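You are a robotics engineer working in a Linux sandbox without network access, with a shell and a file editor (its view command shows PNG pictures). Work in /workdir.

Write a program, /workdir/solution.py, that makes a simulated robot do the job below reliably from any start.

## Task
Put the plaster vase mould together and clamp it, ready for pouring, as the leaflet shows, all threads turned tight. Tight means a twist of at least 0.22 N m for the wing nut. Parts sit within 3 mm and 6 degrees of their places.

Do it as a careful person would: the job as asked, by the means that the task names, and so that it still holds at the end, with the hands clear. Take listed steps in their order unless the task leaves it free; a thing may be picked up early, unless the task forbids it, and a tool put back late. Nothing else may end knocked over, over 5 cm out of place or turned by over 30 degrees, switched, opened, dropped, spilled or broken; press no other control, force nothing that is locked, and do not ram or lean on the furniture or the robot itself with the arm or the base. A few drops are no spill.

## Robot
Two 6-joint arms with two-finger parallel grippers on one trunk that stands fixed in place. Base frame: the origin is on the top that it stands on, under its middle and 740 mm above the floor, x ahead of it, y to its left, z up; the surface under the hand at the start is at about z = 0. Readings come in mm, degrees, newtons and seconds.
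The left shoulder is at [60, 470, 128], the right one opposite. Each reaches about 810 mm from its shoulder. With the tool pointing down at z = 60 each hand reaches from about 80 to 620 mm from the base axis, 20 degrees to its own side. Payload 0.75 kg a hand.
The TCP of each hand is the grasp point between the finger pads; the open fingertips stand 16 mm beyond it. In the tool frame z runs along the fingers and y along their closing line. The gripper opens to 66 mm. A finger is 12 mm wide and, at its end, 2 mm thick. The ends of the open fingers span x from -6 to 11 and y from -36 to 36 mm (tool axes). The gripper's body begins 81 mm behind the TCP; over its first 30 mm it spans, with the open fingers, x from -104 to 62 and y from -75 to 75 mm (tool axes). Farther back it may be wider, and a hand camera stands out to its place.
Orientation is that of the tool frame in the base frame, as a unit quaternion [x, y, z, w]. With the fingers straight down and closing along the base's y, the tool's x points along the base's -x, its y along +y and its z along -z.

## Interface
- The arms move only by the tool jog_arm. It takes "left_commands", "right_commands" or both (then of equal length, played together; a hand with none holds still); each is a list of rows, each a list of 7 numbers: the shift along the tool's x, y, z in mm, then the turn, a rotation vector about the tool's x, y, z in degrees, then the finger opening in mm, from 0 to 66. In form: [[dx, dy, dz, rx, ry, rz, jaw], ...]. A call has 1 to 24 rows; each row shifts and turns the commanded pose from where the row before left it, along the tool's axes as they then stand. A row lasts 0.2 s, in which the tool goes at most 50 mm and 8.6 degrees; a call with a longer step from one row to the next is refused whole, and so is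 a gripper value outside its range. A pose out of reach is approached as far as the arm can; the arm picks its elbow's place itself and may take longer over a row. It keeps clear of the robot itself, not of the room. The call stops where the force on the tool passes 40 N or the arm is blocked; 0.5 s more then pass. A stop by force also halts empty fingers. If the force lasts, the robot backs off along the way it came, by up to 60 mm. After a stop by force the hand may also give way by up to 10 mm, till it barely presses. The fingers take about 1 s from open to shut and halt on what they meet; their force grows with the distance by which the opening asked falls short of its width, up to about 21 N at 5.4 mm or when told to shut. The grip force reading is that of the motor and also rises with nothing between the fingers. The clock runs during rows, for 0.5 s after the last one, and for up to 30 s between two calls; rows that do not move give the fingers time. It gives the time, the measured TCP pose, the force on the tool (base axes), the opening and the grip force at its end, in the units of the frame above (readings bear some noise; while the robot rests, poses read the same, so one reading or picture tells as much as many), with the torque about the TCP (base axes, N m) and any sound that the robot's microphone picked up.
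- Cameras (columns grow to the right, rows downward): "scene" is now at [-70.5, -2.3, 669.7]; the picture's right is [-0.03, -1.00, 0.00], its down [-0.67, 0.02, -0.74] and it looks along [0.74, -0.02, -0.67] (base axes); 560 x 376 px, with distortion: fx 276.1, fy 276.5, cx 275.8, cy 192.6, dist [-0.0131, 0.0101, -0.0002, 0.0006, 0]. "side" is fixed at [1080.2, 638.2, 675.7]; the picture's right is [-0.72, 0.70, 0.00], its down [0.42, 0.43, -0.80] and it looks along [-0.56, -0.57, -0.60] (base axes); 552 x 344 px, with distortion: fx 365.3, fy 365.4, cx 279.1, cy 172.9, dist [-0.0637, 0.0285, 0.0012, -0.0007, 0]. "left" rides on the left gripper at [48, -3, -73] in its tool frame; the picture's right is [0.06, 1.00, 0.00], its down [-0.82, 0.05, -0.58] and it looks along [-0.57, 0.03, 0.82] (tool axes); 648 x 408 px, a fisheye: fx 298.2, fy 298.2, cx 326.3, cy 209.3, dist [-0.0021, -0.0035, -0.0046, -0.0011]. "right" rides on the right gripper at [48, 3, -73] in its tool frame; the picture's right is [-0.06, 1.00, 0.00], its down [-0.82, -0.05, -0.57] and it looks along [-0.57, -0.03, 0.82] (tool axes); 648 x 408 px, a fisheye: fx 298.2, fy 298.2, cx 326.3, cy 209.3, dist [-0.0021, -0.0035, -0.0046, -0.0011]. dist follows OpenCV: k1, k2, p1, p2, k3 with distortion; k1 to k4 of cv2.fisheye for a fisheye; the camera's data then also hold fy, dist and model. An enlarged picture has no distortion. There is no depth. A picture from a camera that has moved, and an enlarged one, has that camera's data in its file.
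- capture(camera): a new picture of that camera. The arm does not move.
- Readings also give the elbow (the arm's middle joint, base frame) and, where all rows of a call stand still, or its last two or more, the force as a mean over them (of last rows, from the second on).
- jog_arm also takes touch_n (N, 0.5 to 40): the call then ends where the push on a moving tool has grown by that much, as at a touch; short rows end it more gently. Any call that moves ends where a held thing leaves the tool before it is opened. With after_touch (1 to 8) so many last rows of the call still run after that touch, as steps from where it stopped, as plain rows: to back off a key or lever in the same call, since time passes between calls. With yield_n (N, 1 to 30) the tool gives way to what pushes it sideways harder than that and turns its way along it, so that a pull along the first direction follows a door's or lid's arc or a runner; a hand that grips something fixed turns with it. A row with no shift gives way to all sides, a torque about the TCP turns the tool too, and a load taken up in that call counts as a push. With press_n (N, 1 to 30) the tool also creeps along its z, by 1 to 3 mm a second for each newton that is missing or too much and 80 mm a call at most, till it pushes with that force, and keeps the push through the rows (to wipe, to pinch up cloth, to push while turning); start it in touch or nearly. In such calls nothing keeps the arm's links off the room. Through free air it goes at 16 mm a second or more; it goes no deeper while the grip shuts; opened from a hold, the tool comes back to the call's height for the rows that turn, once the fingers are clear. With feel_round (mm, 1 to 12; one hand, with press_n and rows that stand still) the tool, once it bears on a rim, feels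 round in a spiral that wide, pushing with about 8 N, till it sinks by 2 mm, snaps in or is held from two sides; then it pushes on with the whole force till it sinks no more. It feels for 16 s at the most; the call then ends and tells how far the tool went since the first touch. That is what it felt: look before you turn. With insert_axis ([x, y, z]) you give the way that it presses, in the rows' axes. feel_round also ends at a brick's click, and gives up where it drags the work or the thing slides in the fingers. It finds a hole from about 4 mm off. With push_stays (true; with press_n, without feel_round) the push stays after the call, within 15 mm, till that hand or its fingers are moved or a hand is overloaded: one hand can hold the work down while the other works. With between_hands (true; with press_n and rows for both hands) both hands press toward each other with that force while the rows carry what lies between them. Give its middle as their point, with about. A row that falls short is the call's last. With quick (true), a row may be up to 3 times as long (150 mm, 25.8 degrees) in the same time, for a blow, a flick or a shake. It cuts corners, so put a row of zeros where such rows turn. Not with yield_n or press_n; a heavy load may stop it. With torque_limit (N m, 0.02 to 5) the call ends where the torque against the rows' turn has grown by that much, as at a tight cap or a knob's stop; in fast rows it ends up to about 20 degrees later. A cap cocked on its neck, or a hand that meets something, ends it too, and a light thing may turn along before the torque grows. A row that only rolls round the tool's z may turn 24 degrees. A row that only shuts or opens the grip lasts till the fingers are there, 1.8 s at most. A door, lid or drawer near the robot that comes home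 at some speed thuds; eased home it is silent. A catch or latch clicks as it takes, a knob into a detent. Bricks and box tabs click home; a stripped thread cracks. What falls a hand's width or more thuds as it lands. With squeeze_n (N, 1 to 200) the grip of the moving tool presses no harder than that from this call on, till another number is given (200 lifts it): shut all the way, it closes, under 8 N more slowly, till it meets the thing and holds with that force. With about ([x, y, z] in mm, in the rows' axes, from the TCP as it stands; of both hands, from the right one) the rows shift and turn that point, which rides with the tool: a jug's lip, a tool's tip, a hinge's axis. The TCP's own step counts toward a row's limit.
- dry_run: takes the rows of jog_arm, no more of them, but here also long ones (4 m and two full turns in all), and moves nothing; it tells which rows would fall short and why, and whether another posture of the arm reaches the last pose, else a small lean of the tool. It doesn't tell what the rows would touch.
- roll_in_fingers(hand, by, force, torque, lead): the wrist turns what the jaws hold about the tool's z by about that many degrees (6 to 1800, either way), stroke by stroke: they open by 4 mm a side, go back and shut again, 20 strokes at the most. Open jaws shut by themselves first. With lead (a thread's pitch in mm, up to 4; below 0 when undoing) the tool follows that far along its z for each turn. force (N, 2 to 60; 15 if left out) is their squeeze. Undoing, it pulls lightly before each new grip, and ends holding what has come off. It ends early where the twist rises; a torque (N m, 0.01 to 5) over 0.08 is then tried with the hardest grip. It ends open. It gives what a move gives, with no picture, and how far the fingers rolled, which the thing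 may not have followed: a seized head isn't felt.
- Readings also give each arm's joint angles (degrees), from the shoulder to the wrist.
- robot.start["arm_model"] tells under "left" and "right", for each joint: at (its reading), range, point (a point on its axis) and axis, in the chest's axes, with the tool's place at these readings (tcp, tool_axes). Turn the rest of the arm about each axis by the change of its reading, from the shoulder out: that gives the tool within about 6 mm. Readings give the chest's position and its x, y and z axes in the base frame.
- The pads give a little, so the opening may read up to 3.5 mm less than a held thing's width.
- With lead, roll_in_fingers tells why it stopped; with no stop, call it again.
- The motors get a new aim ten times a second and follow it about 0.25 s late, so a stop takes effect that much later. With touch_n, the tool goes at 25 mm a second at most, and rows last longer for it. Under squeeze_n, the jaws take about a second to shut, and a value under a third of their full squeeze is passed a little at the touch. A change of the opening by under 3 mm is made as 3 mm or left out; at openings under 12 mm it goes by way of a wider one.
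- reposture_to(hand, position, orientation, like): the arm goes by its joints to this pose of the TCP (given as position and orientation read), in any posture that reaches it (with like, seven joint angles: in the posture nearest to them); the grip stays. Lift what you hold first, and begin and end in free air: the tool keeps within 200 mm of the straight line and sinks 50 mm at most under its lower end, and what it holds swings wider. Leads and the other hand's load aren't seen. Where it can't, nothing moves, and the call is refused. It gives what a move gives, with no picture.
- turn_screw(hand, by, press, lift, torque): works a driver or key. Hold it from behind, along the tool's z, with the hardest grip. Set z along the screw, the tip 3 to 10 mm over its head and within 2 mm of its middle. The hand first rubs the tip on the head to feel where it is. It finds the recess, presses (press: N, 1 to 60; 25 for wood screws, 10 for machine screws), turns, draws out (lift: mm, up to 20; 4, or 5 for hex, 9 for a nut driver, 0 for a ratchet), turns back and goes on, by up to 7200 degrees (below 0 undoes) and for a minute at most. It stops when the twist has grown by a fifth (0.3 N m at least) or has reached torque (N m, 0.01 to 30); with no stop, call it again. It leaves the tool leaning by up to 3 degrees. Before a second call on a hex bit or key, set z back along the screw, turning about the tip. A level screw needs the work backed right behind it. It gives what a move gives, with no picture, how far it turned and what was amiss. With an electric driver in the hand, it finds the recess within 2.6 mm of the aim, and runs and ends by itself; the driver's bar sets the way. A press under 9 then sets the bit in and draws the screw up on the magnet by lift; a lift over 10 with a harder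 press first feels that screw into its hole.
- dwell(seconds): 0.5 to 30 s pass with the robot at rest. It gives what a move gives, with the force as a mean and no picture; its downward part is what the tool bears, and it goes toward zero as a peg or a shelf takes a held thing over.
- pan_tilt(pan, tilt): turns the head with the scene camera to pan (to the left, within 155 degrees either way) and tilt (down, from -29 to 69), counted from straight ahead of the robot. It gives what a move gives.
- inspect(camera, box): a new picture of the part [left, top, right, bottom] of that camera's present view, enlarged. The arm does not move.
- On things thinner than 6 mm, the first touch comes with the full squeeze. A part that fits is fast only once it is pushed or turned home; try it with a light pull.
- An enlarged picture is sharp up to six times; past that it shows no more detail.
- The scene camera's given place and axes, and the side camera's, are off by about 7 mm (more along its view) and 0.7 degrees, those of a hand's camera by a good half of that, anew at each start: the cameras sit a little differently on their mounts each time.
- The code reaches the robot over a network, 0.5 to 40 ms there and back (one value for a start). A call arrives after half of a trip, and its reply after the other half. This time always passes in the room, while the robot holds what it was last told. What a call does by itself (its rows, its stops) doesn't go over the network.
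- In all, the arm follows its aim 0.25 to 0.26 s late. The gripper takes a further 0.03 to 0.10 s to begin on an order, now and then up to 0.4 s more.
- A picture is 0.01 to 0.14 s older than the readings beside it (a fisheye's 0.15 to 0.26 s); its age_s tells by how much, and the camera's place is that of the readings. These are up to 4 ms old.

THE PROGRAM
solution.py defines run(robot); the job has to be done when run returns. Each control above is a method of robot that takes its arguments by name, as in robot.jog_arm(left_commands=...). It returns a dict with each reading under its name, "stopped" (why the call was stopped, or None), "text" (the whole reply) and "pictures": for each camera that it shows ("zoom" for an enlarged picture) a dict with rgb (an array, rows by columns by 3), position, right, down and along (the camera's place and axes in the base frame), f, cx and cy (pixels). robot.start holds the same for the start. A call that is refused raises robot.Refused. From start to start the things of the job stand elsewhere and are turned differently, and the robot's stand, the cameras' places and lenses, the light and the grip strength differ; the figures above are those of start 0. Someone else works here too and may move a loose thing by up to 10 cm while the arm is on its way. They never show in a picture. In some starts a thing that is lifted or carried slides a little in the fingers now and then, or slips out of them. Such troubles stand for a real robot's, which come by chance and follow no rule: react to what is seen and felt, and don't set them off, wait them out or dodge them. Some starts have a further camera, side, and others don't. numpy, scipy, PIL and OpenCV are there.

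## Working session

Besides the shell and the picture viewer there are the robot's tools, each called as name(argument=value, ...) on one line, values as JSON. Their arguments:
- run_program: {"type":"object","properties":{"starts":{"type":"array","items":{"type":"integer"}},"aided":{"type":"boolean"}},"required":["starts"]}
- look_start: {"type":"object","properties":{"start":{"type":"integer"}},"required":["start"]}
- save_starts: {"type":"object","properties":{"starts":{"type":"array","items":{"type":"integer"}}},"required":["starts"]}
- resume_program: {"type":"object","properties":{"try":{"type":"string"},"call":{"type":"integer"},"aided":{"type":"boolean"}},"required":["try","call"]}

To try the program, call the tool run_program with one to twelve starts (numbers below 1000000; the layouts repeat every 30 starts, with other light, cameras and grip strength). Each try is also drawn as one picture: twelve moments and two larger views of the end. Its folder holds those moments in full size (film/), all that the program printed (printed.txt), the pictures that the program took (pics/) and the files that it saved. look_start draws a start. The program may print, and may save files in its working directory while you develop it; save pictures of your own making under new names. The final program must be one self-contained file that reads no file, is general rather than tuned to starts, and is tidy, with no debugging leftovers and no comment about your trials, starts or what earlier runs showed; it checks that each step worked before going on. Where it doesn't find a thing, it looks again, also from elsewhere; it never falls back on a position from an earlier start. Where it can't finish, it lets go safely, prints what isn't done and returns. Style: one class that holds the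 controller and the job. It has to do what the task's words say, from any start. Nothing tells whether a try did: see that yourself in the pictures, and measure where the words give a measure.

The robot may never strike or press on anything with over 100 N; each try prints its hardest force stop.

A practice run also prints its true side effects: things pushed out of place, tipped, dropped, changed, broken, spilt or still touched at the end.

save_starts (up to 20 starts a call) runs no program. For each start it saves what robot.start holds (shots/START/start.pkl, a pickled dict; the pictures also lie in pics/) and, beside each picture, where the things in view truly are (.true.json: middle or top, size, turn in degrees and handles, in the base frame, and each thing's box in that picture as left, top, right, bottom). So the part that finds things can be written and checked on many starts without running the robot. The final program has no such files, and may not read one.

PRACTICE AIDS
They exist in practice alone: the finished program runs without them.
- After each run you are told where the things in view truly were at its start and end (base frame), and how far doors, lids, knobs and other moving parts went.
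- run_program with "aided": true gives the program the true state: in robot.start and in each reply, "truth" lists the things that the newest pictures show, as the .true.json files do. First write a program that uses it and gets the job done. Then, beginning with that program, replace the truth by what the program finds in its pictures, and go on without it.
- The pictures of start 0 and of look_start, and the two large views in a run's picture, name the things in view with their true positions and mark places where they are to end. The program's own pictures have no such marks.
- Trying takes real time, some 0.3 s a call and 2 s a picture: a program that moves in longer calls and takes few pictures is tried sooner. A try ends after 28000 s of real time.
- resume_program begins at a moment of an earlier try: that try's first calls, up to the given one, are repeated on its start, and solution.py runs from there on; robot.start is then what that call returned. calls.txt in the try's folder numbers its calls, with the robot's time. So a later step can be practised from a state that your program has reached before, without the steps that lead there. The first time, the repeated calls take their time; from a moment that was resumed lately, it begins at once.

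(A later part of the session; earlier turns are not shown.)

run_program(starts=[0,1,2,3,4,5,6,7,8,9,10,11], aided=true)

```text
start 0: the program ran to its end; ended at 7 s after 15 calls; force stops 0; side effects: none; picture: runs/018_start0/film.png
truly, at the start (base frame, mm): mould base middle [413.0, -26.0, 81.0], turned -169.0 degrees; plaster mould side middle [348.0, -193.0, 50.0], turned -71.0 degrees; plaster mould side middle [460.0, -187.0, 50.0], turned 72.0 degrees; plaster mould side middle [609.0, -62.0, 50.0], turned -32.0 degrees; plaster mould side middle [342.0, -330.0, 50.0], turned -138.0 degrees; mould hoop middle [585.0, 166.0, 20.0], turned 107.0 degrees; plaster mould collar middle [606.0, 372.0, 21.0], turned 30.0 degrees; wooden yoke middle [331.0, 257.0, 29.0], turned 91.0 degrees; slip funnel middle [416.0, 286.0, 39.0], turned 37.0 degrees; wing nut middle [611.0, 8.0, 21.0], turned -176.0 degrees; wing nut middle [473.0, 158.0, 21.0], turned -59.0 degrees; vase mould leaflet middle [166.0, -44.0, 133.0], turned 87.0 degrees; mould ware board middle [460.0, -11.0, 16.0], turned 91.0 degrees
truly, at the end (base frame, mm): mould base middle [413.0, -26.0, 81.0], turned -169.0 degrees; plaster mould side middle [348.0, -193.0, 50.0], turned -71.0 degrees; plaster mould side middle [460.0, -187.0, 50.0], turned 72.0 degrees; plaster mould side middle [609.0, -62.0, 50.0], turned -32.0 degrees; plaster mould side middle [342.0, -330.0, 50.0], turned -138.0 degrees; mould hoop middle [585.0, 166.0, 20.0], turned 107.0 degrees; plaster mould collar middle [606.0, 372.0, 21.0], turned 30.0 degrees; wooden yoke middle [331.0, 257.0, 29.0], turned 91.0 degrees; slip funnel middle [416.0, 286.0, 39.0], turned 37.0 degrees; wing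 nut middle [611.0, 8.0, 21.0], turned -176.0 degrees; wing nut middle [473.0, 158.0, 21.0], turned -59.0 degrees

start 1: the program ran to its end; ended at 8 s after 15 calls; force stops 0; side effects: none; picture: runs/018_start1/film.png
truly, at the start (base frame, mm): mould base middle [421.0, -94.0, 81.0], turned -162.0 degrees; plaster mould side middle [578.0, -424.0, 50.0], turned 126.0 degrees; plaster mould side middle [561.0, -287.0, 50.0], turned 90.0 degrees; plaster mould side middle [340.0, -254.0, 50.0], turned 129.0 degrees; plaster mould side middle [459.0, -430.0, 50.0], turned 176.0 degrees; mould hoop middle [536.0, 215.0, 20.0], turned 96.0 degrees; plaster mould collar middle [580.0, 372.0, 21.0], turned -145.0 degrees; wooden yoke middle [330.0, 240.0, 29.0], turned 90.0 degrees; slip funnel middle [408.0, 271.0, 39.0], turned 8.0 degrees; wing nut middle [311.0, 52.0, 21.0], turned -150.0 degrees; wing nut middle [478.0, 402.0, 9.0], turned -70.0 degrees; vase mould leaflet middle [169.0, -23.0, 133.0], turned 91.0 degrees; mould ware board middle [455.0, -30.0, 16.0], turned 90.0 degrees
truly, at the end (base frame, mm): mould base middle [421.0, -94.0, 81.0], turned -162.0 degrees; plaster mould side middle [578.0, -424.0, 50.0], turned 126.0 degrees; plaster mould side middle [561.0, -287.0, 50.0], turned 90.0 degrees; plaster mould side middle [340.0, -254.0, 50.0], turned 129.0 degrees; plaster mould side middle [459.0, -430.0, 50.0], turned 176.0 degrees; mould hoop middle [536.0, 215.0, 20.0], turned 96.0 degrees; plaster mould collar middle [580.0, 372.0, 21.0], turned -145.0 degrees; wooden yoke middle [330.0, 240.0, 29.0], turned 90.0 degrees; slip funnel middle [408.0, 271.0, 39.0], turned 8.0 degrees; wing nut middle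 [311.0, 52.0, 21.0], turned -150.0 degrees; wing nut middle [478.0, 402.0, 9.0], turned -70.0 degrees

start 2: the program ran to its end; ended at 8 s after 15 calls; force stops 0; side effects: none; picture: runs/018_start2/film.png
truly, at the start (base frame, mm): mould base middle [425.0, -80.0, 81.0], turned 90.0 degrees; plaster mould side middle [401.0, -373.0, 50.0], turned 16.0 degrees; plaster mould side middle [561.0, -196.0, 50.0], turned -117.0 degrees; plaster mould side middle [579.0, -374.0, 50.0], turned 59.0 degrees; plaster mould side middle [586.0, -447.0, 50.0], turned 80.0 degrees; mould hoop middle [530.0, 120.0, 20.0], turned 90.0 degrees; plaster mould collar middle [563.0, 308.0, 21.0], turned -79.0 degrees; wooden yoke middle [330.0, 190.0, 29.0], turned 90.0 degrees; slip funnel middle [411.0, 202.0, 39.0], turned -36.0 degrees; wing nut middle [405.0, 100.0, 23.0], turned 90.0 degrees; wing nut middle [300.0, -36.0, 21.0], turned 20.0 degrees; vase mould leaflet middle [169.0, -67.0, 133.0], turned 90.0 degrees; mould ware board middle [455.0, -80.0, 16.0], turned 90.0 degrees
truly, at the end (base frame, mm): mould base middle [425.0, -80.0, 81.0], turned 90.0 degrees; plaster mould side middle [401.0, -373.0, 50.0], turned 16.0 degrees; plaster mould side middle [561.0, -196.0, 50.0], turned -117.0 degrees; plaster mould side middle [579.0, -374.0, 50.0], turned 59.0 degrees; plaster mould side middle [586.0, -447.0, 50.0], turned 80.0 degrees; mould hoop middle [530.0, 120.0, 20.0], turned 90.0 degrees; plaster mould collar middle [563.0, 308.0, 21.0], turned -79.0 degrees; wooden yoke middle [330.0, 190.0, 29.0], turned 90.0 degrees; slip funnel middle [411.0, 202.0, 39.0], turned -36.0 degrees; wing nut middle [405.0, 100.0, 23.0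], turned 90.0 degrees; wing nut middle [300.0, -36.0, 21.0], turned 20.0 degrees

start 3: the program ran to its end; ended at 8 s after 15 calls; force stops 0; side effects: none; picture: runs/018_start3/film.png
truly, at the start (base frame, mm): mould base middle [425.0, -30.0, 81.0], turned 90.0 degrees; plaster mould side middle [438.0, -204.0, 50.0], turned -167.0 degrees; plaster mould side middle [313.0, -107.0, 50.0], turned 158.0 degrees; plaster mould side middle [324.0, -207.0, 50.0], turned 54.0 degrees; plaster mould side middle [395.0, -422.0, 50.0], turned -99.0 degrees; mould hoop middle [575.0, 173.0, 20.0], turned 138.0 degrees; plaster mould collar middle [526.0, 371.0, 21.0], turned 24.0 degrees; wooden yoke middle [330.0, 240.0, 29.0], turned 90.0 degrees; slip funnel middle [415.0, 315.0, 41.0], turned 90.0 degrees; wing nut middle [627.0, 26.0, 10.0], turned -65.0 degrees; wing nut middle [405.0, 225.0, 23.0], turned 90.0 degrees; vase mould leaflet middle [164.0, -4.0, 133.0], turned 89.0 degrees; mould ware board middle [455.0, -30.0, 16.0], turned 90.0 degrees
truly, at the end (base frame, mm): mould base middle [425.0, -30.0, 81.0], turned 90.0 degrees; plaster mould side middle [438.0, -204.0, 50.0], turned -167.0 degrees; plaster mould side middle [313.0, -107.0, 50.0], turned 158.0 degrees; plaster mould side middle [324.0, -207.0, 50.0], turned 54.0 degrees; plaster mould side middle [395.0, -422.0, 50.0], turned -99.0 degrees; mould hoop middle [575.0, 173.0, 20.0], turned 138.0 degrees; plaster mould collar middle [526.0, 371.0, 21.0], turned 24.0 degrees; wooden yoke middle [330.0, 240.0, 29.0], turned 90.0 degrees; slip funnel middle [415.0, 315.0, 41.0], turned 90.0 degrees; wing nut middle [627.0, 26.0, 10.0], turned -65.0 degrees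; wing nut middle [405.0, 225.0, 23.0], turned 90.0 degrees

start 4: the program ran to its end; ended at 7 s after 15 calls; force stops 0; side effects: none; picture: runs/018_start4/film.png
truly, at the start (base frame, mm): mould base middle [419.0, -22.0, 81.0], turned -153.0 degrees; plaster mould side middle [507.0, -383.0, 50.0], turned 67.0 degrees; plaster mould side middle [574.0, -287.0, 50.0], turned 91.0 degrees; plaster mould side middle [608.0, -25.0, 50.0], turned -163.0 degrees; plaster mould side middle [403.0, -318.0, 50.0], turned 179.0 degrees; mould hoop middle [461.0, 216.0, 20.0], turned -10.0 degrees; plaster mould collar middle [601.0, 378.0, 21.0], turned 130.0 degrees; wooden yoke middle [329.0, 285.0, 29.0], turned 90.0 degrees; slip funnel middle [414.0, 360.0, 41.0], turned 90.0 degrees; wing nut middle [600.0, 114.0, 21.0], turned -86.0 degrees; wing nut middle [269.0, 365.0, 7.0], turned -73.0 degrees; vase mould leaflet middle [163.0, 7.0, 133.0], turned 89.0 degrees; mould ware board middle [452.0, 15.0, 16.0], turned 90.0 degrees
truly, at the end (base frame, mm): mould base middle [419.0, -22.0, 81.0], turned -153.0 degrees; plaster mould side middle [507.0, -383.0, 50.0], turned 67.0 degrees; plaster mould side middle [574.0, -287.0, 50.0], turned 91.0 degrees; plaster mould side middle [608.0, -25.0, 50.0], turned -163.0 degrees; plaster mould side middle [403.0, -318.0, 50.0], turned 179.0 degrees; mould hoop middle [461.0, 216.0, 20.0], turned -10.0 degrees; plaster mould collar middle [601.0, 378.0, 21.0], turned 130.0 degrees; wooden yoke middle [329.0, 285.0, 29.0], turned 90.0 degrees; slip funnel middle [414.0, 360.0, 41.0], turned 90.0 degrees; wing nut middle [600.0, 114.0, 21.0], turned -86.0 degrees; wing nut middle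 [269.0, 365.0, 7.0], turned -73.0 degrees

start 5: the program ran to its end; ended at 8 s after 15 calls; force stops 0; side effects: none; picture: runs/018_start5/film.png
truly, at the start (base frame, mm): mould base middle [418.0, -31.0, 81.0], turned 174.0 degrees; plaster mould side middle [304.0, -263.0, 50.0], turned -137.0 degrees; plaster mould side middle [587.0, -52.0, 50.0], turned -156.0 degrees; plaster mould side middle [399.0, -304.0, 50.0], turned 32.0 degrees; plaster mould side middle [375.0, -385.0, 50.0], turned -84.0 degrees; mould hoop middle [611.0, 187.0, 20.0], turned 30.0 degrees; plaster mould collar middle [565.0, 420.0, 21.0], turned -18.0 degrees; wooden yoke middle [336.0, 284.0, 29.0], turned 90.0 degrees; slip funnel middle [438.0, 283.0, 39.0], turned -13.0 degrees; wing nut middle [364.0, 442.0, 10.0], turned 32.0 degrees; wing nut middle [459.0, 158.0, 21.0], turned 1.0 degrees; vase mould leaflet middle [171.0, 43.0, 133.0], turned 88.0 degrees; mould ware board middle [463.0, 15.0, 16.0], turned 90.0 degrees
truly, at the end (base frame, mm): mould base middle [418.0, -31.0, 81.0], turned 174.0 degrees; plaster mould side middle [304.0, -263.0, 50.0], turned -137.0 degrees; plaster mould side middle [587.0, -52.0, 50.0], turned -156.0 degrees; plaster mould side middle [399.0, -304.0, 50.0], turned 32.0 degrees; plaster mould side middle [375.0, -385.0, 50.0], turned -84.0 degrees; mould hoop middle [611.0, 187.0, 20.0], turned 30.0 degrees; plaster mould collar middle [565.0, 420.0, 21.0], turned -18.0 degrees; wooden yoke middle [336.0, 284.0, 29.0], turned 90.0 degrees; slip funnel middle [438.0, 283.0, 39.0], turned -13.0 degrees; wing nut middle [364.0, 442.0, 10.0], turned 32.0 degrees; wing nut middle [459.0, 158.0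, 21.0], turned 1.0 degrees

start 6: the program ran to its end; ended at 7 s after 15 calls; force stops 0; side effects: none; picture: runs/018_start6/film.png
truly, at the start (base frame, mm): mould base middle [541.0, -186.0, 81.0], turned 86.0 degrees; plaster mould side middle [576.0, 5.0, 50.0], turned 125.0 degrees; plaster mould side middle [487.0, -360.0, 50.0], turned 179.0 degrees; plaster mould side middle [401.0, 47.0, 50.0], turned -137.0 degrees; plaster mould side middle [360.0, -257.0, 50.0], turned 34.0 degrees; mould hoop middle [521.0, 137.0, 20.0], turned -160.0 degrees; plaster mould collar middle [587.0, 337.0, 21.0], turned -157.0 degrees; wooden yoke middle [329.0, 237.0, 29.0], turned 91.0 degrees; slip funnel middle [413.0, 314.0, 41.0], turned 91.0 degrees; wing nut middle [445.0, 397.0, 10.0], turned -43.0 degrees; wing nut middle [307.0, 91.0, 21.0], turned -173.0 degrees; vase mould leaflet middle [166.0, -20.0, 133.0], turned 90.0 degrees; mould ware board middle [459.0, -30.0, 16.0], turned 91.0 degrees
truly, at the end (base frame, mm): mould base middle [541.0, -186.0, 81.0], turned 86.0 degrees; plaster mould side middle [576.0, 5.0, 50.0], turned 125.0 degrees; plaster mould side middle [487.0, -360.0, 50.0], turned 179.0 degrees; plaster mould side middle [401.0, 47.0, 50.0], turned -137.0 degrees; plaster mould side middle [360.0, -257.0, 50.0], turned 34.0 degrees; mould hoop middle [521.0, 137.0, 20.0], turned -160.0 degrees; plaster mould collar middle [587.0, 337.0, 21.0], turned -157.0 degrees; wooden yoke middle [329.0, 237.0, 29.0], turned 91.0 degrees; slip funnel middle [413.0, 314.0, 41.0], turned 91.0 degrees; wing nut middle [445.0, 397.0, 10.0], turned -43.0 degrees; wing nut middle [307.0, 91.0, 21.0], turned -173.0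 degrees

start 7: the program ran to its end; ended at 7 s after 17 calls; force stops 0; side effects: none; picture: runs/018_start7/film.png
truly, at the start (base frame, mm): mould base middle [401.0, 14.0, 81.0], turned -105.0 degrees; plaster mould side middle [359.0, -247.0, 50.0], turned -55.0 degrees; plaster mould side middle [479.0, -173.0, 50.0], turned -109.0 degrees; plaster mould side middle [389.0, -329.0, 50.0], turned -71.0 degrees; plaster mould side middle [479.0, -323.0, 50.0], turned -36.0 degrees; mould hoop middle [555.0, 256.0, 20.0], turned -93.0 degrees; plaster mould collar middle [596.0, 449.0, 21.0], turned -44.0 degrees; wooden yoke middle [327.0, 328.0, 29.0], turned 91.0 degrees; slip funnel middle [410.0, 404.0, 41.0], turned 91.0 degrees; wing nut middle [637.0, 42.0, 8.0], turned 132.0 degrees; wing nut middle [399.0, 182.0, 21.0], turned -173.0 degrees; vase mould leaflet middle [161.0, 85.0, 133.0], turned 92.0 degrees; mould ware board middle [458.0, 60.0, 16.0], turned 91.0 degrees
truly, at the end (base frame, mm): mould base middle [401.0, 14.0, 81.0], turned -105.0 degrees; plaster mould side middle [359.0, -247.0, 50.0], turned -55.0 degrees; plaster mould side middle [479.0, -173.0, 50.0], turned -109.0 degrees; plaster mould side middle [389.0, -329.0, 50.0], turned -71.0 degrees; plaster mould side middle [479.0, -323.0, 50.0], turned -36.0 degrees; mould hoop middle [555.0, 256.0, 20.0], turned -93.0 degrees; plaster mould collar middle [596.0, 449.0, 21.0], turned -44.0 degrees; wooden yoke middle [327.0, 328.0, 29.0], turned 91.0 degrees; slip funnel middle [410.0, 404.0, 41.0], turned 91.0 degrees; wing nut middle [637.0, 42.0, 8.0], turned 132.0 degrees; wing nut middle [399.0, 182.0, 21.0], turned -173.0 degrees

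start 8: the program ran to its end; ended at 8 s after 15 calls; force stops 0; side effects: none; picture: runs/018_start8/film.png
truly, at the start (base frame, mm): mould base middle [413.0, -33.0, 81.0], turned 157.0 degrees; plaster mould side middle [473.0, -379.0, 50.0], turned -73.0 degrees; plaster mould side middle [574.0, -132.0, 50.0], turned -8.0 degrees; plaster mould side middle [521.0, -230.0, 50.0], turned -85.0 degrees; plaster mould side middle [358.0, -374.0, 50.0], turned 15.0 degrees; mould hoop middle [543.0, 186.0, 20.0], turned 45.0 degrees; plaster mould collar middle [530.0, 355.0, 21.0], turned 90.0 degrees; wooden yoke middle [330.0, 290.0, 29.0], turned 90.0 degrees; slip funnel middle [415.0, 365.0, 41.0], turned 90.0 degrees; wing nut middle [611.0, 319.0, 21.0], turned 71.0 degrees; wing nut middle [454.0, 452.0, 9.0], turned 73.0 degrees; vase mould leaflet middle [170.0, 10.0, 133.0], turned 89.0 degrees; mould ware board middle [455.0, 20.0, 16.0], turned 90.0 degrees
truly, at the end (base frame, mm): mould base middle [413.0, -33.0, 81.0], turned 157.0 degrees; plaster mould side middle [473.0, -379.0, 50.0], turned -73.0 degrees; plaster mould side middle [574.0, -132.0, 50.0], turned -8.0 degrees; plaster mould side middle [521.0, -230.0, 50.0], turned -85.0 degrees; plaster mould side middle [358.0, -374.0, 50.0], turned 15.0 degrees; mould hoop middle [543.0, 186.0, 20.0], turned 45.0 degrees; plaster mould collar middle [530.0, 355.0, 21.0], turned 90.0 degrees; wooden yoke middle [330.0, 290.0, 29.0], turned 90.0 degrees; slip funnel middle [415.0, 365.0, 41.0], turned 90.0 degrees; wing nut middle [611.0, 319.0, 21.0], turned 71.0 degrees; wing nut middle [454.0, 452.0, 9.0], turned 73.0 degrees

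start 9: the program ran to its end; ended at 7 s after 15 calls; force stops 0; side effects: none; picture: runs/018_start9/film.png
truly, at the start (base frame, mm): mould base middle [427.0, -49.0, 81.0], turned 90.0 degrees; plaster mould side middle [588.0, -90.0, 50.0], turned -35.0 degrees; plaster mould side middle [481.0, -345.0, 50.0], turned 61.0 degrees; plaster mould side middle [300.0, -191.0, 50.0], turned 179.0 degrees; plaster mould side middle [226.0, -340.0, 18.0], turned -1.0 degrees; mould hoop middle [533.0, 151.0, 20.0], turned 90.0 degrees; plaster mould collar middle [549.0, 340.0, 21.0], turned 131.0 degrees; wooden yoke middle [333.0, 221.0, 29.0], turned 90.0 degrees; slip funnel middle [418.0, 296.0, 41.0], turned 90.0 degrees; wing nut middle [614.0, 48.0, 21.0], turned -50.0 degrees; wing nut middle [315.0, 60.0, 21.0], turned -161.0 degrees; vase mould leaflet middle [170.0, -30.0, 133.0], turned 90.0 degrees; mould ware board middle [457.0, -49.0, 16.0], turned 90.0 degrees
truly, at the end (base frame, mm): mould base middle [427.0, -49.0, 81.0], turned 90.0 degrees; plaster mould side middle [588.0, -90.0, 50.0], turned -35.0 degrees; plaster mould side middle [481.0, -345.0, 50.0], turned 61.0 degrees; plaster mould side middle [300.0, -191.0, 50.0], turned 179.0 degrees; plaster mould side middle [226.0, -340.0, 18.0], turned -1.0 degrees; mould hoop middle [533.0, 151.0, 20.0], turned 90.0 degrees; plaster mould collar middle [549.0, 340.0, 21.0], turned 131.0 degrees; wooden yoke middle [333.0, 221.0, 29.0], turned 90.0 degrees; slip funnel middle [418.0, 296.0, 41.0], turned 90.0 degrees; wing nut middle [614.0, 48.0, 21.0], turned -50.0 degrees; wing nut middle [315.0, 60.0, 21.0], turned -161.0 degrees

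start 10: the program ran to its end; ended at 8 s after 13 calls; force stops 0; side effects: none; picture: runs/018_start10/film.png
truly, at the start (base frame, mm): mould base middle [425.0, 4.0, 81.0], turned 163.0 degrees; plaster mould side middle [594.0, 26.0, 50.0], turned -80.0 degrees; plaster mould side middle [444.0, -159.0, 50.0], turned -109.0 degrees; plaster mould side middle [574.0, -74.0, 50.0], turned 174.0 degrees; plaster mould side middle [541.0, -276.0, 50.0], turned 14.0 degrees; mould hoop middle [526.0, 223.0, 20.0], turned -104.0 degrees; plaster mould collar middle [597.0, 371.0, 21.0], turned -167.0 degrees; wooden yoke middle [337.0, 307.0, 29.0], turned 89.0 degrees; slip funnel middle [423.0, 380.0, 41.0], turned 89.0 degrees; wing nut middle [409.0, 278.0, 21.0], turned -72.0 degrees; wing nut middle [356.0, 127.0, 21.0], turned 134.0 degrees; vase mould leaflet middle [165.0, 72.0, 133.0], turned 90.0 degrees; mould ware board middle [457.0, 35.0, 16.0], turned 89.0 degrees
truly, at the end (base frame, mm): mould base middle [425.0, 4.0, 81.0], turned 163.0 degrees; plaster mould side middle [594.0, 26.0, 50.0], turned -80.0 degrees; plaster mould side middle [444.0, -159.0, 50.0], turned -109.0 degrees; plaster mould side middle [574.0, -74.0, 50.0], turned 174.0 degrees; plaster mould side middle [541.0, -276.0, 50.0], turned 14.0 degrees; mould hoop middle [526.0, 223.0, 20.0], turned -104.0 degrees; plaster mould collar middle [597.0, 371.0, 21.0], turned -167.0 degrees; wooden yoke middle [337.0, 307.0, 29.0], turned 89.0 degrees; slip funnel middle [423.0, 380.0, 41.0], turned 89.0 degrees; wing nut middle [409.0, 278.0, 21.0], turned -72.0 degrees; wing nut middle [356.0, 127.0, 21.0], turned 134.0 degrees

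start 11: the program ran to its end; ended at 8 s after 15 calls; force stops 0; side effects: none; picture: runs/018_start11/film.png
truly, at the start (base frame, mm): mould base middle [594.0, 38.0, 80.0], turned 90.0 degrees; plaster mould side middle [534.0, -170.0, 50.0], turned 173.0 degrees; plaster mould side middle [452.0, -325.0, 50.0], turned 19.0 degrees; plaster mould side middle [619.0, -261.0, 50.0], turned -177.0 degrees; plaster mould side middle [338.0, -288.0, 50.0], turned 120.0 degrees; mould hoop middle [532.0, 263.0, 20.0], turned 90.0 degrees; plaster mould collar middle [585.0, 415.0, 21.0], turned -45.0 degrees; wooden yoke middle [332.0, 332.0, 29.0], turned 90.0 degrees; slip funnel middle [454.0, 382.0, 40.0], turned 178.0 degrees; wing nut middle [412.0, 497.0, 9.0], turned -111.0 degrees; wing nut middle [327.0, 169.0, 20.0], turned 165.0 degrees; vase mould leaflet middle [170.0, 53.0, 133.0], turned 91.0 degrees; mould ware board middle [457.0, 62.0, 16.0], turned 90.0 degrees
truly, at the end (base frame, mm): mould base middle [594.0, 38.0, 80.0], turned 90.0 degrees; plaster mould side middle [534.0, -170.0, 50.0], turned 173.0 degrees; plaster mould side middle [452.0, -325.0, 50.0], turned 19.0 degrees; plaster mould side middle [619.0, -261.0, 50.0], turned -177.0 degrees; plaster mould side middle [338.0, -288.0, 50.0], turned 120.0 degrees; mould hoop middle [532.0, 263.0, 20.0], turned 90.0 degrees; plaster mould collar middle [585.0, 415.0, 21.0], turned -45.0 degrees; wooden yoke middle [332.0, 332.0, 29.0], turned 90.0 degrees; slip funnel middle [454.0, 382.0, 40.0], turned 178.0 degrees; wing nut middle [412.0, 497.0, 9.0], turned -111.0 degrees; wing nut middle [327.0, 169.0, 20.0], turned 165.0 degrees
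```

run_program(starts=[12,13,14,15,16,17,18,19,20], aided=true)

```text
start 12: the program ran to its end; ended at 8 s after 15 calls; force stops 0; side effects: none; picture: runs/019_start12/film.png
truly, at the start (base frame, mm): mould base middle [424.0, -54.0, 81.0], turned -155.0 degrees; plaster mould side middle [597.0, -109.0, 50.0], turned -84.0 degrees; plaster mould side middle [407.0, -207.0, 50.0], turned 112.0 degrees; plaster mould side middle [513.0, -400.0, 50.0], turned -50.0 degrees; plaster mould side middle [411.0, -391.0, 50.0], turned -61.0 degrees; mould hoop middle [587.0, 150.0, 20.0], turned 37.0 degrees; plaster mould collar middle [602.0, 343.0, 21.0], turned -107.0 degrees; wooden yoke middle [340.0, 258.0, 29.0], turned 89.0 degrees; slip funnel middle [427.0, 331.0, 41.0], turned 89.0 degrees; wing nut middle [408.0, 101.0, 21.0], turned -81.0 degrees; wing nut middle [436.0, 415.0, 9.0], turned -10.0 degrees; vase mould leaflet middle [163.0, 38.0, 133.0], turned 88.0 degrees; mould ware board middle [459.0, -15.0, 16.0], turned 89.0 degrees
truly, at the end (base frame, mm): mould base middle [424.0, -54.0, 81.0], turned -155.0 degrees; plaster mould side middle [597.0, -109.0, 50.0], turned -84.0 degrees; plaster mould side middle [407.0, -207.0, 50.0], turned 112.0 degrees; plaster mould side middle [513.0, -400.0, 50.0], turned -50.0 degrees; plaster mould side middle [411.0, -391.0, 50.0], turned -61.0 degrees; mould hoop middle [587.0, 150.0, 20.0], turned 37.0 degrees; plaster mould collar middle [602.0, 343.0, 21.0], turned -107.0 degrees; wooden yoke middle [340.0, 258.0, 29.0], turned 89.0 degrees; slip funnel middle [427.0, 331.0, 41.0], turned 89.0 degrees; wing nut middle [408.0, 101.0, 21.0], turned -81.0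 degrees; wing nut middle [436.0, 415.0, 9.0], turned -10.0 degrees

start 13: the program ran to its end; ended at 7 s after 13 calls; force stops 0; side effects: none; picture: runs/019_start13/film.png
truly, at the start (base frame, mm): mould base middle [425.0, -30.0, 81.0], turned 90.0 degrees; plaster mould side middle [391.0, -206.0, 50.0], turned 172.0 degrees; plaster mould side middle [463.0, -351.0, 50.0], turned 151.0 degrees; plaster mould side middle [308.0, -184.0, 50.0], turned 171.0 degrees; plaster mould side middle [362.0, -314.0, 50.0], turned -93.0 degrees; mould hoop middle [605.0, -28.0, 20.0], turned 44.0 degrees; plaster mould collar middle [553.0, 361.0, 21.0], turned 140.0 degrees; wooden yoke middle [330.0, 240.0, 29.0], turned 90.0 degrees; slip funnel middle [422.0, 235.0, 39.0], turned -2.0 degrees; wing nut middle [386.0, 406.0, 7.0], turned -149.0 degrees; wing nut middle [284.0, 281.0, 12.0], turned 87.0 degrees; vase mould leaflet middle [164.0, -37.0, 133.0], turned 88.0 degrees; mould ware board middle [455.0, -30.0, 16.0], turned 90.0 degrees
truly, at the end (base frame, mm): mould base middle [425.0, -30.0, 81.0], turned 90.0 degrees; plaster mould side middle [391.0, -206.0, 50.0], turned 172.0 degrees; plaster mould side middle [463.0, -351.0, 50.0], turned 151.0 degrees; plaster mould side middle [308.0, -184.0, 50.0], turned 171.0 degrees; plaster mould side middle [362.0, -314.0, 50.0], turned -93.0 degrees; mould hoop middle [605.0, -28.0, 20.0], turned 44.0 degrees; plaster mould collar middle [553.0, 361.0, 21.0], turned 140.0 degrees; wooden yoke middle [330.0, 240.0, 29.0], turned 90.0 degrees; slip funnel middle [422.0, 235.0, 39.0], turned -2.0 degrees; wing nut middle [386.0, 406.0, 7.0], turned -149.0 degrees; wing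 nut middle [284.0, 281.0, 12.0], turned 87.0 degrees

start 14: the program ran to its end; ended at 8 s after 15 calls; force stops 0; side effects: none; picture: runs/019_start14/film.png
truly, at the start (base frame, mm): mould base middle [428.0, -54.0, 81.0], turned 90.0 degrees; plaster mould side middle [597.0, -278.0, 50.0], turned -87.0 degrees; plaster mould side middle [293.0, -358.0, 50.0], turned -161.0 degrees; plaster mould side middle [446.0, -207.0, 50.0], turned -13.0 degrees; plaster mould side middle [423.0, -398.0, 50.0], turned -88.0 degrees; mould hoop middle [534.0, 146.0, 20.0], turned 90.0 degrees; plaster mould collar middle [556.0, 348.0, 21.0], turned 160.0 degrees; wooden yoke middle [334.0, 217.0, 29.0], turned 90.0 degrees; slip funnel middle [414.0, 248.0, 39.0], turned -40.0 degrees; wing nut middle [369.0, -211.0, 21.0], turned 41.0 degrees; wing nut middle [319.0, 54.0, 21.0], turned 81.0 degrees; vase mould leaflet middle [167.0, -24.0, 133.0], turned 88.0 degrees; mould ware board middle [458.0, -54.0, 16.0], turned 90.0 degrees
truly, at the end (base frame, mm): mould base middle [428.0, -54.0, 81.0], turned 90.0 degrees; plaster mould side middle [597.0, -278.0, 50.0], turned -87.0 degrees; plaster mould side middle [293.0, -358.0, 50.0], turned -161.0 degrees; plaster mould side middle [446.0, -207.0, 50.0], turned -13.0 degrees; plaster mould side middle [423.0, -398.0, 50.0], turned -88.0 degrees; mould hoop middle [534.0, 146.0, 20.0], turned 90.0 degrees; plaster mould collar middle [556.0, 348.0, 21.0], turned 160.0 degrees; wooden yoke middle [334.0, 217.0, 29.0], turned 90.0 degrees; slip funnel middle [414.0, 248.0, 39.0], turned -40.0 degrees; wing nut middle [369.0, -211.0, 21.0], turned 41.0 degrees; wing nut middle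 [319.0, 54.0, 21.0], turned 81.0 degrees

start 15: the program ran to its end; ended at 7 s after 15 calls; force stops 0; side effects: none; picture: runs/019_start15/film.png
truly, at the start (base frame, mm): mould base middle [425.0, 20.0, 81.0], turned 90.0 degrees; plaster mould side middle [592.0, 84.0, 50.0], turned 22.0 degrees; plaster mould side middle [498.0, -181.0, 50.0], turned 83.0 degrees; plaster mould side middle [291.0, -284.0, 50.0], turned 96.0 degrees; plaster mould side middle [439.0, -338.0, 50.0], turned 120.0 degrees; mould hoop middle [530.0, 220.0, 20.0], turned 90.0 degrees; plaster mould collar middle [587.0, 375.0, 21.0], turned 108.0 degrees; wooden yoke middle [330.0, 290.0, 29.0], turned 90.0 degrees; slip funnel middle [467.0, 323.0, 39.0], turned 50.0 degrees; wing nut middle [341.0, 428.0, 21.0], turned -93.0 degrees; wing nut middle [316.0, 91.0, 21.0], turned -113.0 degrees; vase mould leaflet middle [170.0, 20.0, 133.0], turned 90.0 degrees; mould ware board middle [455.0, 20.0, 16.0], turned 90.0 degrees
truly, at the end (base frame, mm): mould base middle [425.0, 20.0, 81.0], turned 90.0 degrees; plaster mould side middle [592.0, 84.0, 50.0], turned 22.0 degrees; plaster mould side middle [498.0, -181.0, 50.0], turned 83.0 degrees; plaster mould side middle [291.0, -284.0, 50.0], turned 96.0 degrees; plaster mould side middle [439.0, -338.0, 50.0], turned 120.0 degrees; mould hoop middle [530.0, 220.0, 20.0], turned 90.0 degrees; plaster mould collar middle [587.0, 375.0, 21.0], turned 108.0 degrees; wooden yoke middle [330.0, 290.0, 29.0], turned 90.0 degrees; slip funnel middle [467.0, 323.0, 39.0], turned 50.0 degrees; wing nut middle [341.0, 428.0, 21.0], turned -93.0 degrees; wing nut middle [316.0, 91.0, 21.0], turned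 -113.0 degrees

start 16: the program ran to its end; ended at 7 s after 17 calls; force stops 0; side effects: none; picture: runs/019_start16/film.png
truly, at the start (base frame, mm): mould base middle [413.0, -5.0, 81.0], turned -24.0 degrees; plaster mould side middle [551.0, -196.0, 50.0], turned 173.0 degrees; plaster mould side middle [479.0, -319.0, 50.0], turned -164.0 degrees; plaster mould side middle [561.0, -412.0, 50.0], turned -120.0 degrees; plaster mould side middle [478.0, -439.0, 50.0], turned 177.0 degrees; mould hoop middle [530.0, 170.0, 20.0], turned 90.0 degrees; plaster mould collar middle [561.0, 323.0, 21.0], turned 104.0 degrees; wooden yoke middle [330.0, 240.0, 29.0], turned 90.0 degrees; slip funnel middle [434.0, 374.0, 39.0], turned 27.0 degrees; wing nut middle [405.0, 150.0, 23.0], turned 90.0 degrees; wing nut middle [567.0, 30.0, 21.0], turned 127.0 degrees; vase mould leaflet middle [169.0, -6.0, 133.0], turned 90.0 degrees; mould ware board middle [455.0, -30.0, 16.0], turned 90.0 degrees
truly, at the end (base frame, mm): mould base middle [413.0, -5.0, 81.0], turned -24.0 degrees; plaster mould side middle [551.0, -196.0, 50.0], turned 173.0 degrees; plaster mould side middle [479.0, -319.0, 50.0], turned -164.0 degrees; plaster mould side middle [561.0, -412.0, 50.0], turned -120.0 degrees; plaster mould side middle [478.0, -439.0, 50.0], turned 177.0 degrees; mould hoop middle [530.0, 170.0, 20.0], turned 90.0 degrees; plaster mould collar middle [561.0, 323.0, 21.0], turned 104.0 degrees; wooden yoke middle [330.0, 240.0, 29.0], turned 90.0 degrees; slip funnel middle [434.0, 374.0, 39.0], turned 27.0 degrees; wing nut middle [405.0, 150.0, 23.0], turned 90.0 degrees; wing nut middle [567.0, 30.0, 21.0], turned 127.0 degrees

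start 17: the program ran to its end; ended at 8 s after 15 calls; force stops 0; side effects: none; picture: runs/019_start17/film.png
truly, at the start (base frame, mm): mould base middle [399.0, -100.0, 81.0], turned -86.0 degrees; plaster mould side middle [598.0, -416.0, 50.0], turned -54.0 degrees; plaster mould side middle [502.0, -352.0, 50.0], turned -129.0 degrees; plaster mould side middle [576.0, -73.0, 50.0], turned 65.0 degrees; plaster mould side middle [362.0, -308.0, 50.0], turned 34.0 degrees; mould hoop middle [586.0, 37.0, 20.0], turned -95.0 degrees; plaster mould collar middle [576.0, 286.0, 21.0], turned 147.0 degrees; wooden yoke middle [332.0, 200.0, 29.0], turned 90.0 degrees; slip funnel middle [410.0, 316.0, 39.0], turned 110.0 degrees; wing nut middle [475.0, 132.0, 21.0], turned -1.0 degrees; wing nut middle [386.0, 38.0, 21.0], turned 22.0 degrees; vase mould leaflet middle [172.0, -86.0, 133.0], turned 88.0 degrees; mould ware board middle [458.0, -70.0, 16.0], turned 90.0 degrees
truly, at the end (base frame, mm): mould base middle [399.0, -100.0, 81.0], turned -86.0 degrees; plaster mould side middle [598.0, -416.0, 50.0], turned -54.0 degrees; plaster mould side middle [502.0, -352.0, 50.0], turned -129.0 degrees; plaster mould side middle [576.0, -73.0, 50.0], turned 65.0 degrees; plaster mould side middle [362.0, -308.0, 50.0], turned 34.0 degrees; mould hoop middle [586.0, 37.0, 20.0], turned -95.0 degrees; plaster mould collar middle [576.0, 286.0, 21.0], turned 147.0 degrees; wooden yoke middle [332.0, 200.0, 29.0], turned 90.0 degrees; slip funnel middle [410.0, 316.0, 39.0], turned 110.0 degrees; wing nut middle [475.0, 132.0, 21.0], turned -1.0 degrees; wing nut middle [386.0, 38.0, 21.0], turned 22.0 degrees

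start 18: the program ran to its end; ended at 7 s after 15 calls; force stops 0; side effects: none; picture: runs/019_start18/film.png
truly, at the start (base frame, mm): mould base middle [424.0, -51.0, 81.0], turned 90.0 degrees; plaster mould side middle [501.0, -323.0, 50.0], turned 76.0 degrees; plaster mould side middle [344.0, -318.0, 50.0], turned -18.0 degrees; plaster mould side middle [460.0, -210.0, 50.0], turned -6.0 degrees; plaster mould side middle [585.0, -437.0, 50.0], turned -137.0 degrees; mould hoop middle [588.0, 107.0, 20.0], turned 12.0 degrees; plaster mould collar middle [540.0, 320.0, 21.0], turned 141.0 degrees; wooden yoke middle [331.0, 220.0, 29.0], turned 90.0 degrees; slip funnel middle [396.0, 332.0, 40.0], turned -175.0 degrees; wing nut middle [416.0, 97.0, 20.0], turned -96.0 degrees; wing nut middle [394.0, 179.0, 20.0], turned -170.0 degrees; vase mould leaflet middle [170.0, -30.0, 133.0], turned 90.0 degrees; mould ware board middle [454.0, -51.0, 16.0], turned 90.0 degrees
truly, at the end (base frame, mm): mould base middle [424.0, -51.0, 81.0], turned 90.0 degrees; plaster mould side middle [501.0, -323.0, 50.0], turned 76.0 degrees; plaster mould side middle [344.0, -318.0, 50.0], turned -18.0 degrees; plaster mould side middle [460.0, -210.0, 50.0], turned -6.0 degrees; plaster mould side middle [585.0, -437.0, 50.0], turned -137.0 degrees; mould hoop middle [588.0, 107.0, 20.0], turned 12.0 degrees; plaster mould collar middle [540.0, 320.0, 21.0], turned 141.0 degrees; wooden yoke middle [331.0, 220.0, 29.0], turned 90.0 degrees; slip funnel middle [396.0, 332.0, 40.0], turned -175.0 degrees; wing nut middle [416.0, 97.0, 20.0], turned -96.0 degrees; wing nut middle [394.0, 179.0, 20.0], turned -170.0 degrees

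start 19: the program ran to its end; ended at 8 s after 15 calls; force stops 0; side effects: none; picture: runs/019_start19/film.png
truly, at the start (base frame, mm): mould base middle [404.0, -50.0, 81.0], turned -167.0 degrees; plaster mould side middle [495.0, -196.0, 50.0], turned -118.0 degrees; plaster mould side middle [581.0, -319.0, 50.0], turned 53.0 degrees; plaster mould side middle [381.0, -349.0, 50.0], turned -127.0 degrees; plaster mould side middle [594.0, -182.0, 50.0], turned -43.0 degrees; mould hoop middle [485.0, 157.0, 20.0], turned 55.0 degrees; plaster mould collar middle [573.0, 317.0, 21.0], turned -61.0 degrees; wooden yoke middle [324.0, 225.0, 29.0], turned 90.0 degrees; slip funnel middle [408.0, 301.0, 41.0], turned 90.0 degrees; wing nut middle [331.0, 88.0, 21.0], turned 54.0 degrees; wing nut middle [414.0, 385.0, 10.0], turned -35.0 degrees; vase mould leaflet middle [171.0, -42.0, 133.0], turned 90.0 degrees; mould ware board middle [451.0, -44.0, 16.0], turned 90.0 degrees
truly, at the end (base frame, mm): mould base middle [404.0, -50.0, 81.0], turned -167.0 degrees; plaster mould side middle [495.0, -196.0, 50.0], turned -118.0 degrees; plaster mould side middle [581.0, -319.0, 50.0], turned 53.0 degrees; plaster mould side middle [381.0, -349.0, 50.0], turned -127.0 degrees; plaster mould side middle [594.0, -182.0, 50.0], turned -43.0 degrees; mould hoop middle [485.0, 157.0, 20.0], turned 55.0 degrees; plaster mould collar middle [573.0, 317.0, 21.0], turned -61.0 degrees; wooden yoke middle [324.0, 225.0, 29.0], turned 90.0 degrees; slip funnel middle [408.0, 301.0, 41.0], turned 90.0 degrees; wing nut middle [331.0, 88.0, 21.0], turned 54.0 degrees; wing nut middle [414.0, 385.0, 10.0], turned -35.0 degrees

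start 20: the program ran to its end; ended at 7 s after 15 calls; force stops 0; side effects: none; picture: runs/019_start20/film.png
truly, at the start (base frame, mm): mould base middle [402.0, -48.0, 81.0], turned -92.0 degrees; plaster mould side middle [427.0, -403.0, 50.0], turned -107.0 degrees; plaster mould side middle [430.0, -224.0, 50.0], turned 34.0 degrees; plaster mould side middle [589.0, -431.0, 50.0], turned -76.0 degrees; plaster mould side middle [249.0, -321.0, 18.0], turned -60.0 degrees; mould hoop middle [609.0, -36.0, 20.0], turned 171.0 degrees; plaster mould collar middle [594.0, 309.0, 21.0], turned 37.0 degrees; wooden yoke middle [337.0, 236.0, 29.0], turned 91.0 degrees; slip funnel middle [423.0, 373.0, 39.0], turned -95.0 degrees; wing nut middle [413.0, 147.0, 23.0], turned 91.0 degrees; wing nut middle [473.0, 171.0, 21.0], turned 0.0 degrees; vase mould leaflet middle [181.0, 13.0, 133.0], turned 89.0 degrees; mould ware board middle [465.0, -32.0, 16.0], turned 91.0 degrees
truly, at the end (base frame, mm): mould base middle [402.0, -48.0, 81.0], turned -92.0 degrees; plaster mould side middle [427.0, -403.0, 50.0], turned -107.0 degrees; plaster mould side middle [430.0, -224.0, 50.0], turned 34.0 degrees; plaster mould side middle [589.0, -431.0, 50.0], turned -76.0 degrees; plaster mould side middle [249.0, -321.0, 18.0], turned -60.0 degrees; mould hoop middle [609.0, -36.0, 20.0], turned 171.0 degrees; plaster mould collar middle [594.0, 309.0, 21.0], turned 37.0 degrees; wooden yoke middle [337.0, 236.0, 29.0], turned 91.0 degrees; slip funnel middle [423.0, 373.0, 39.0], turned -95.0 degrees; wing nut middle [413.0, 147.0, 23.0], turned 91.0 degrees; wing nut middle [473.0, 171.0, 21.0], turned 0.0 degrees
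```

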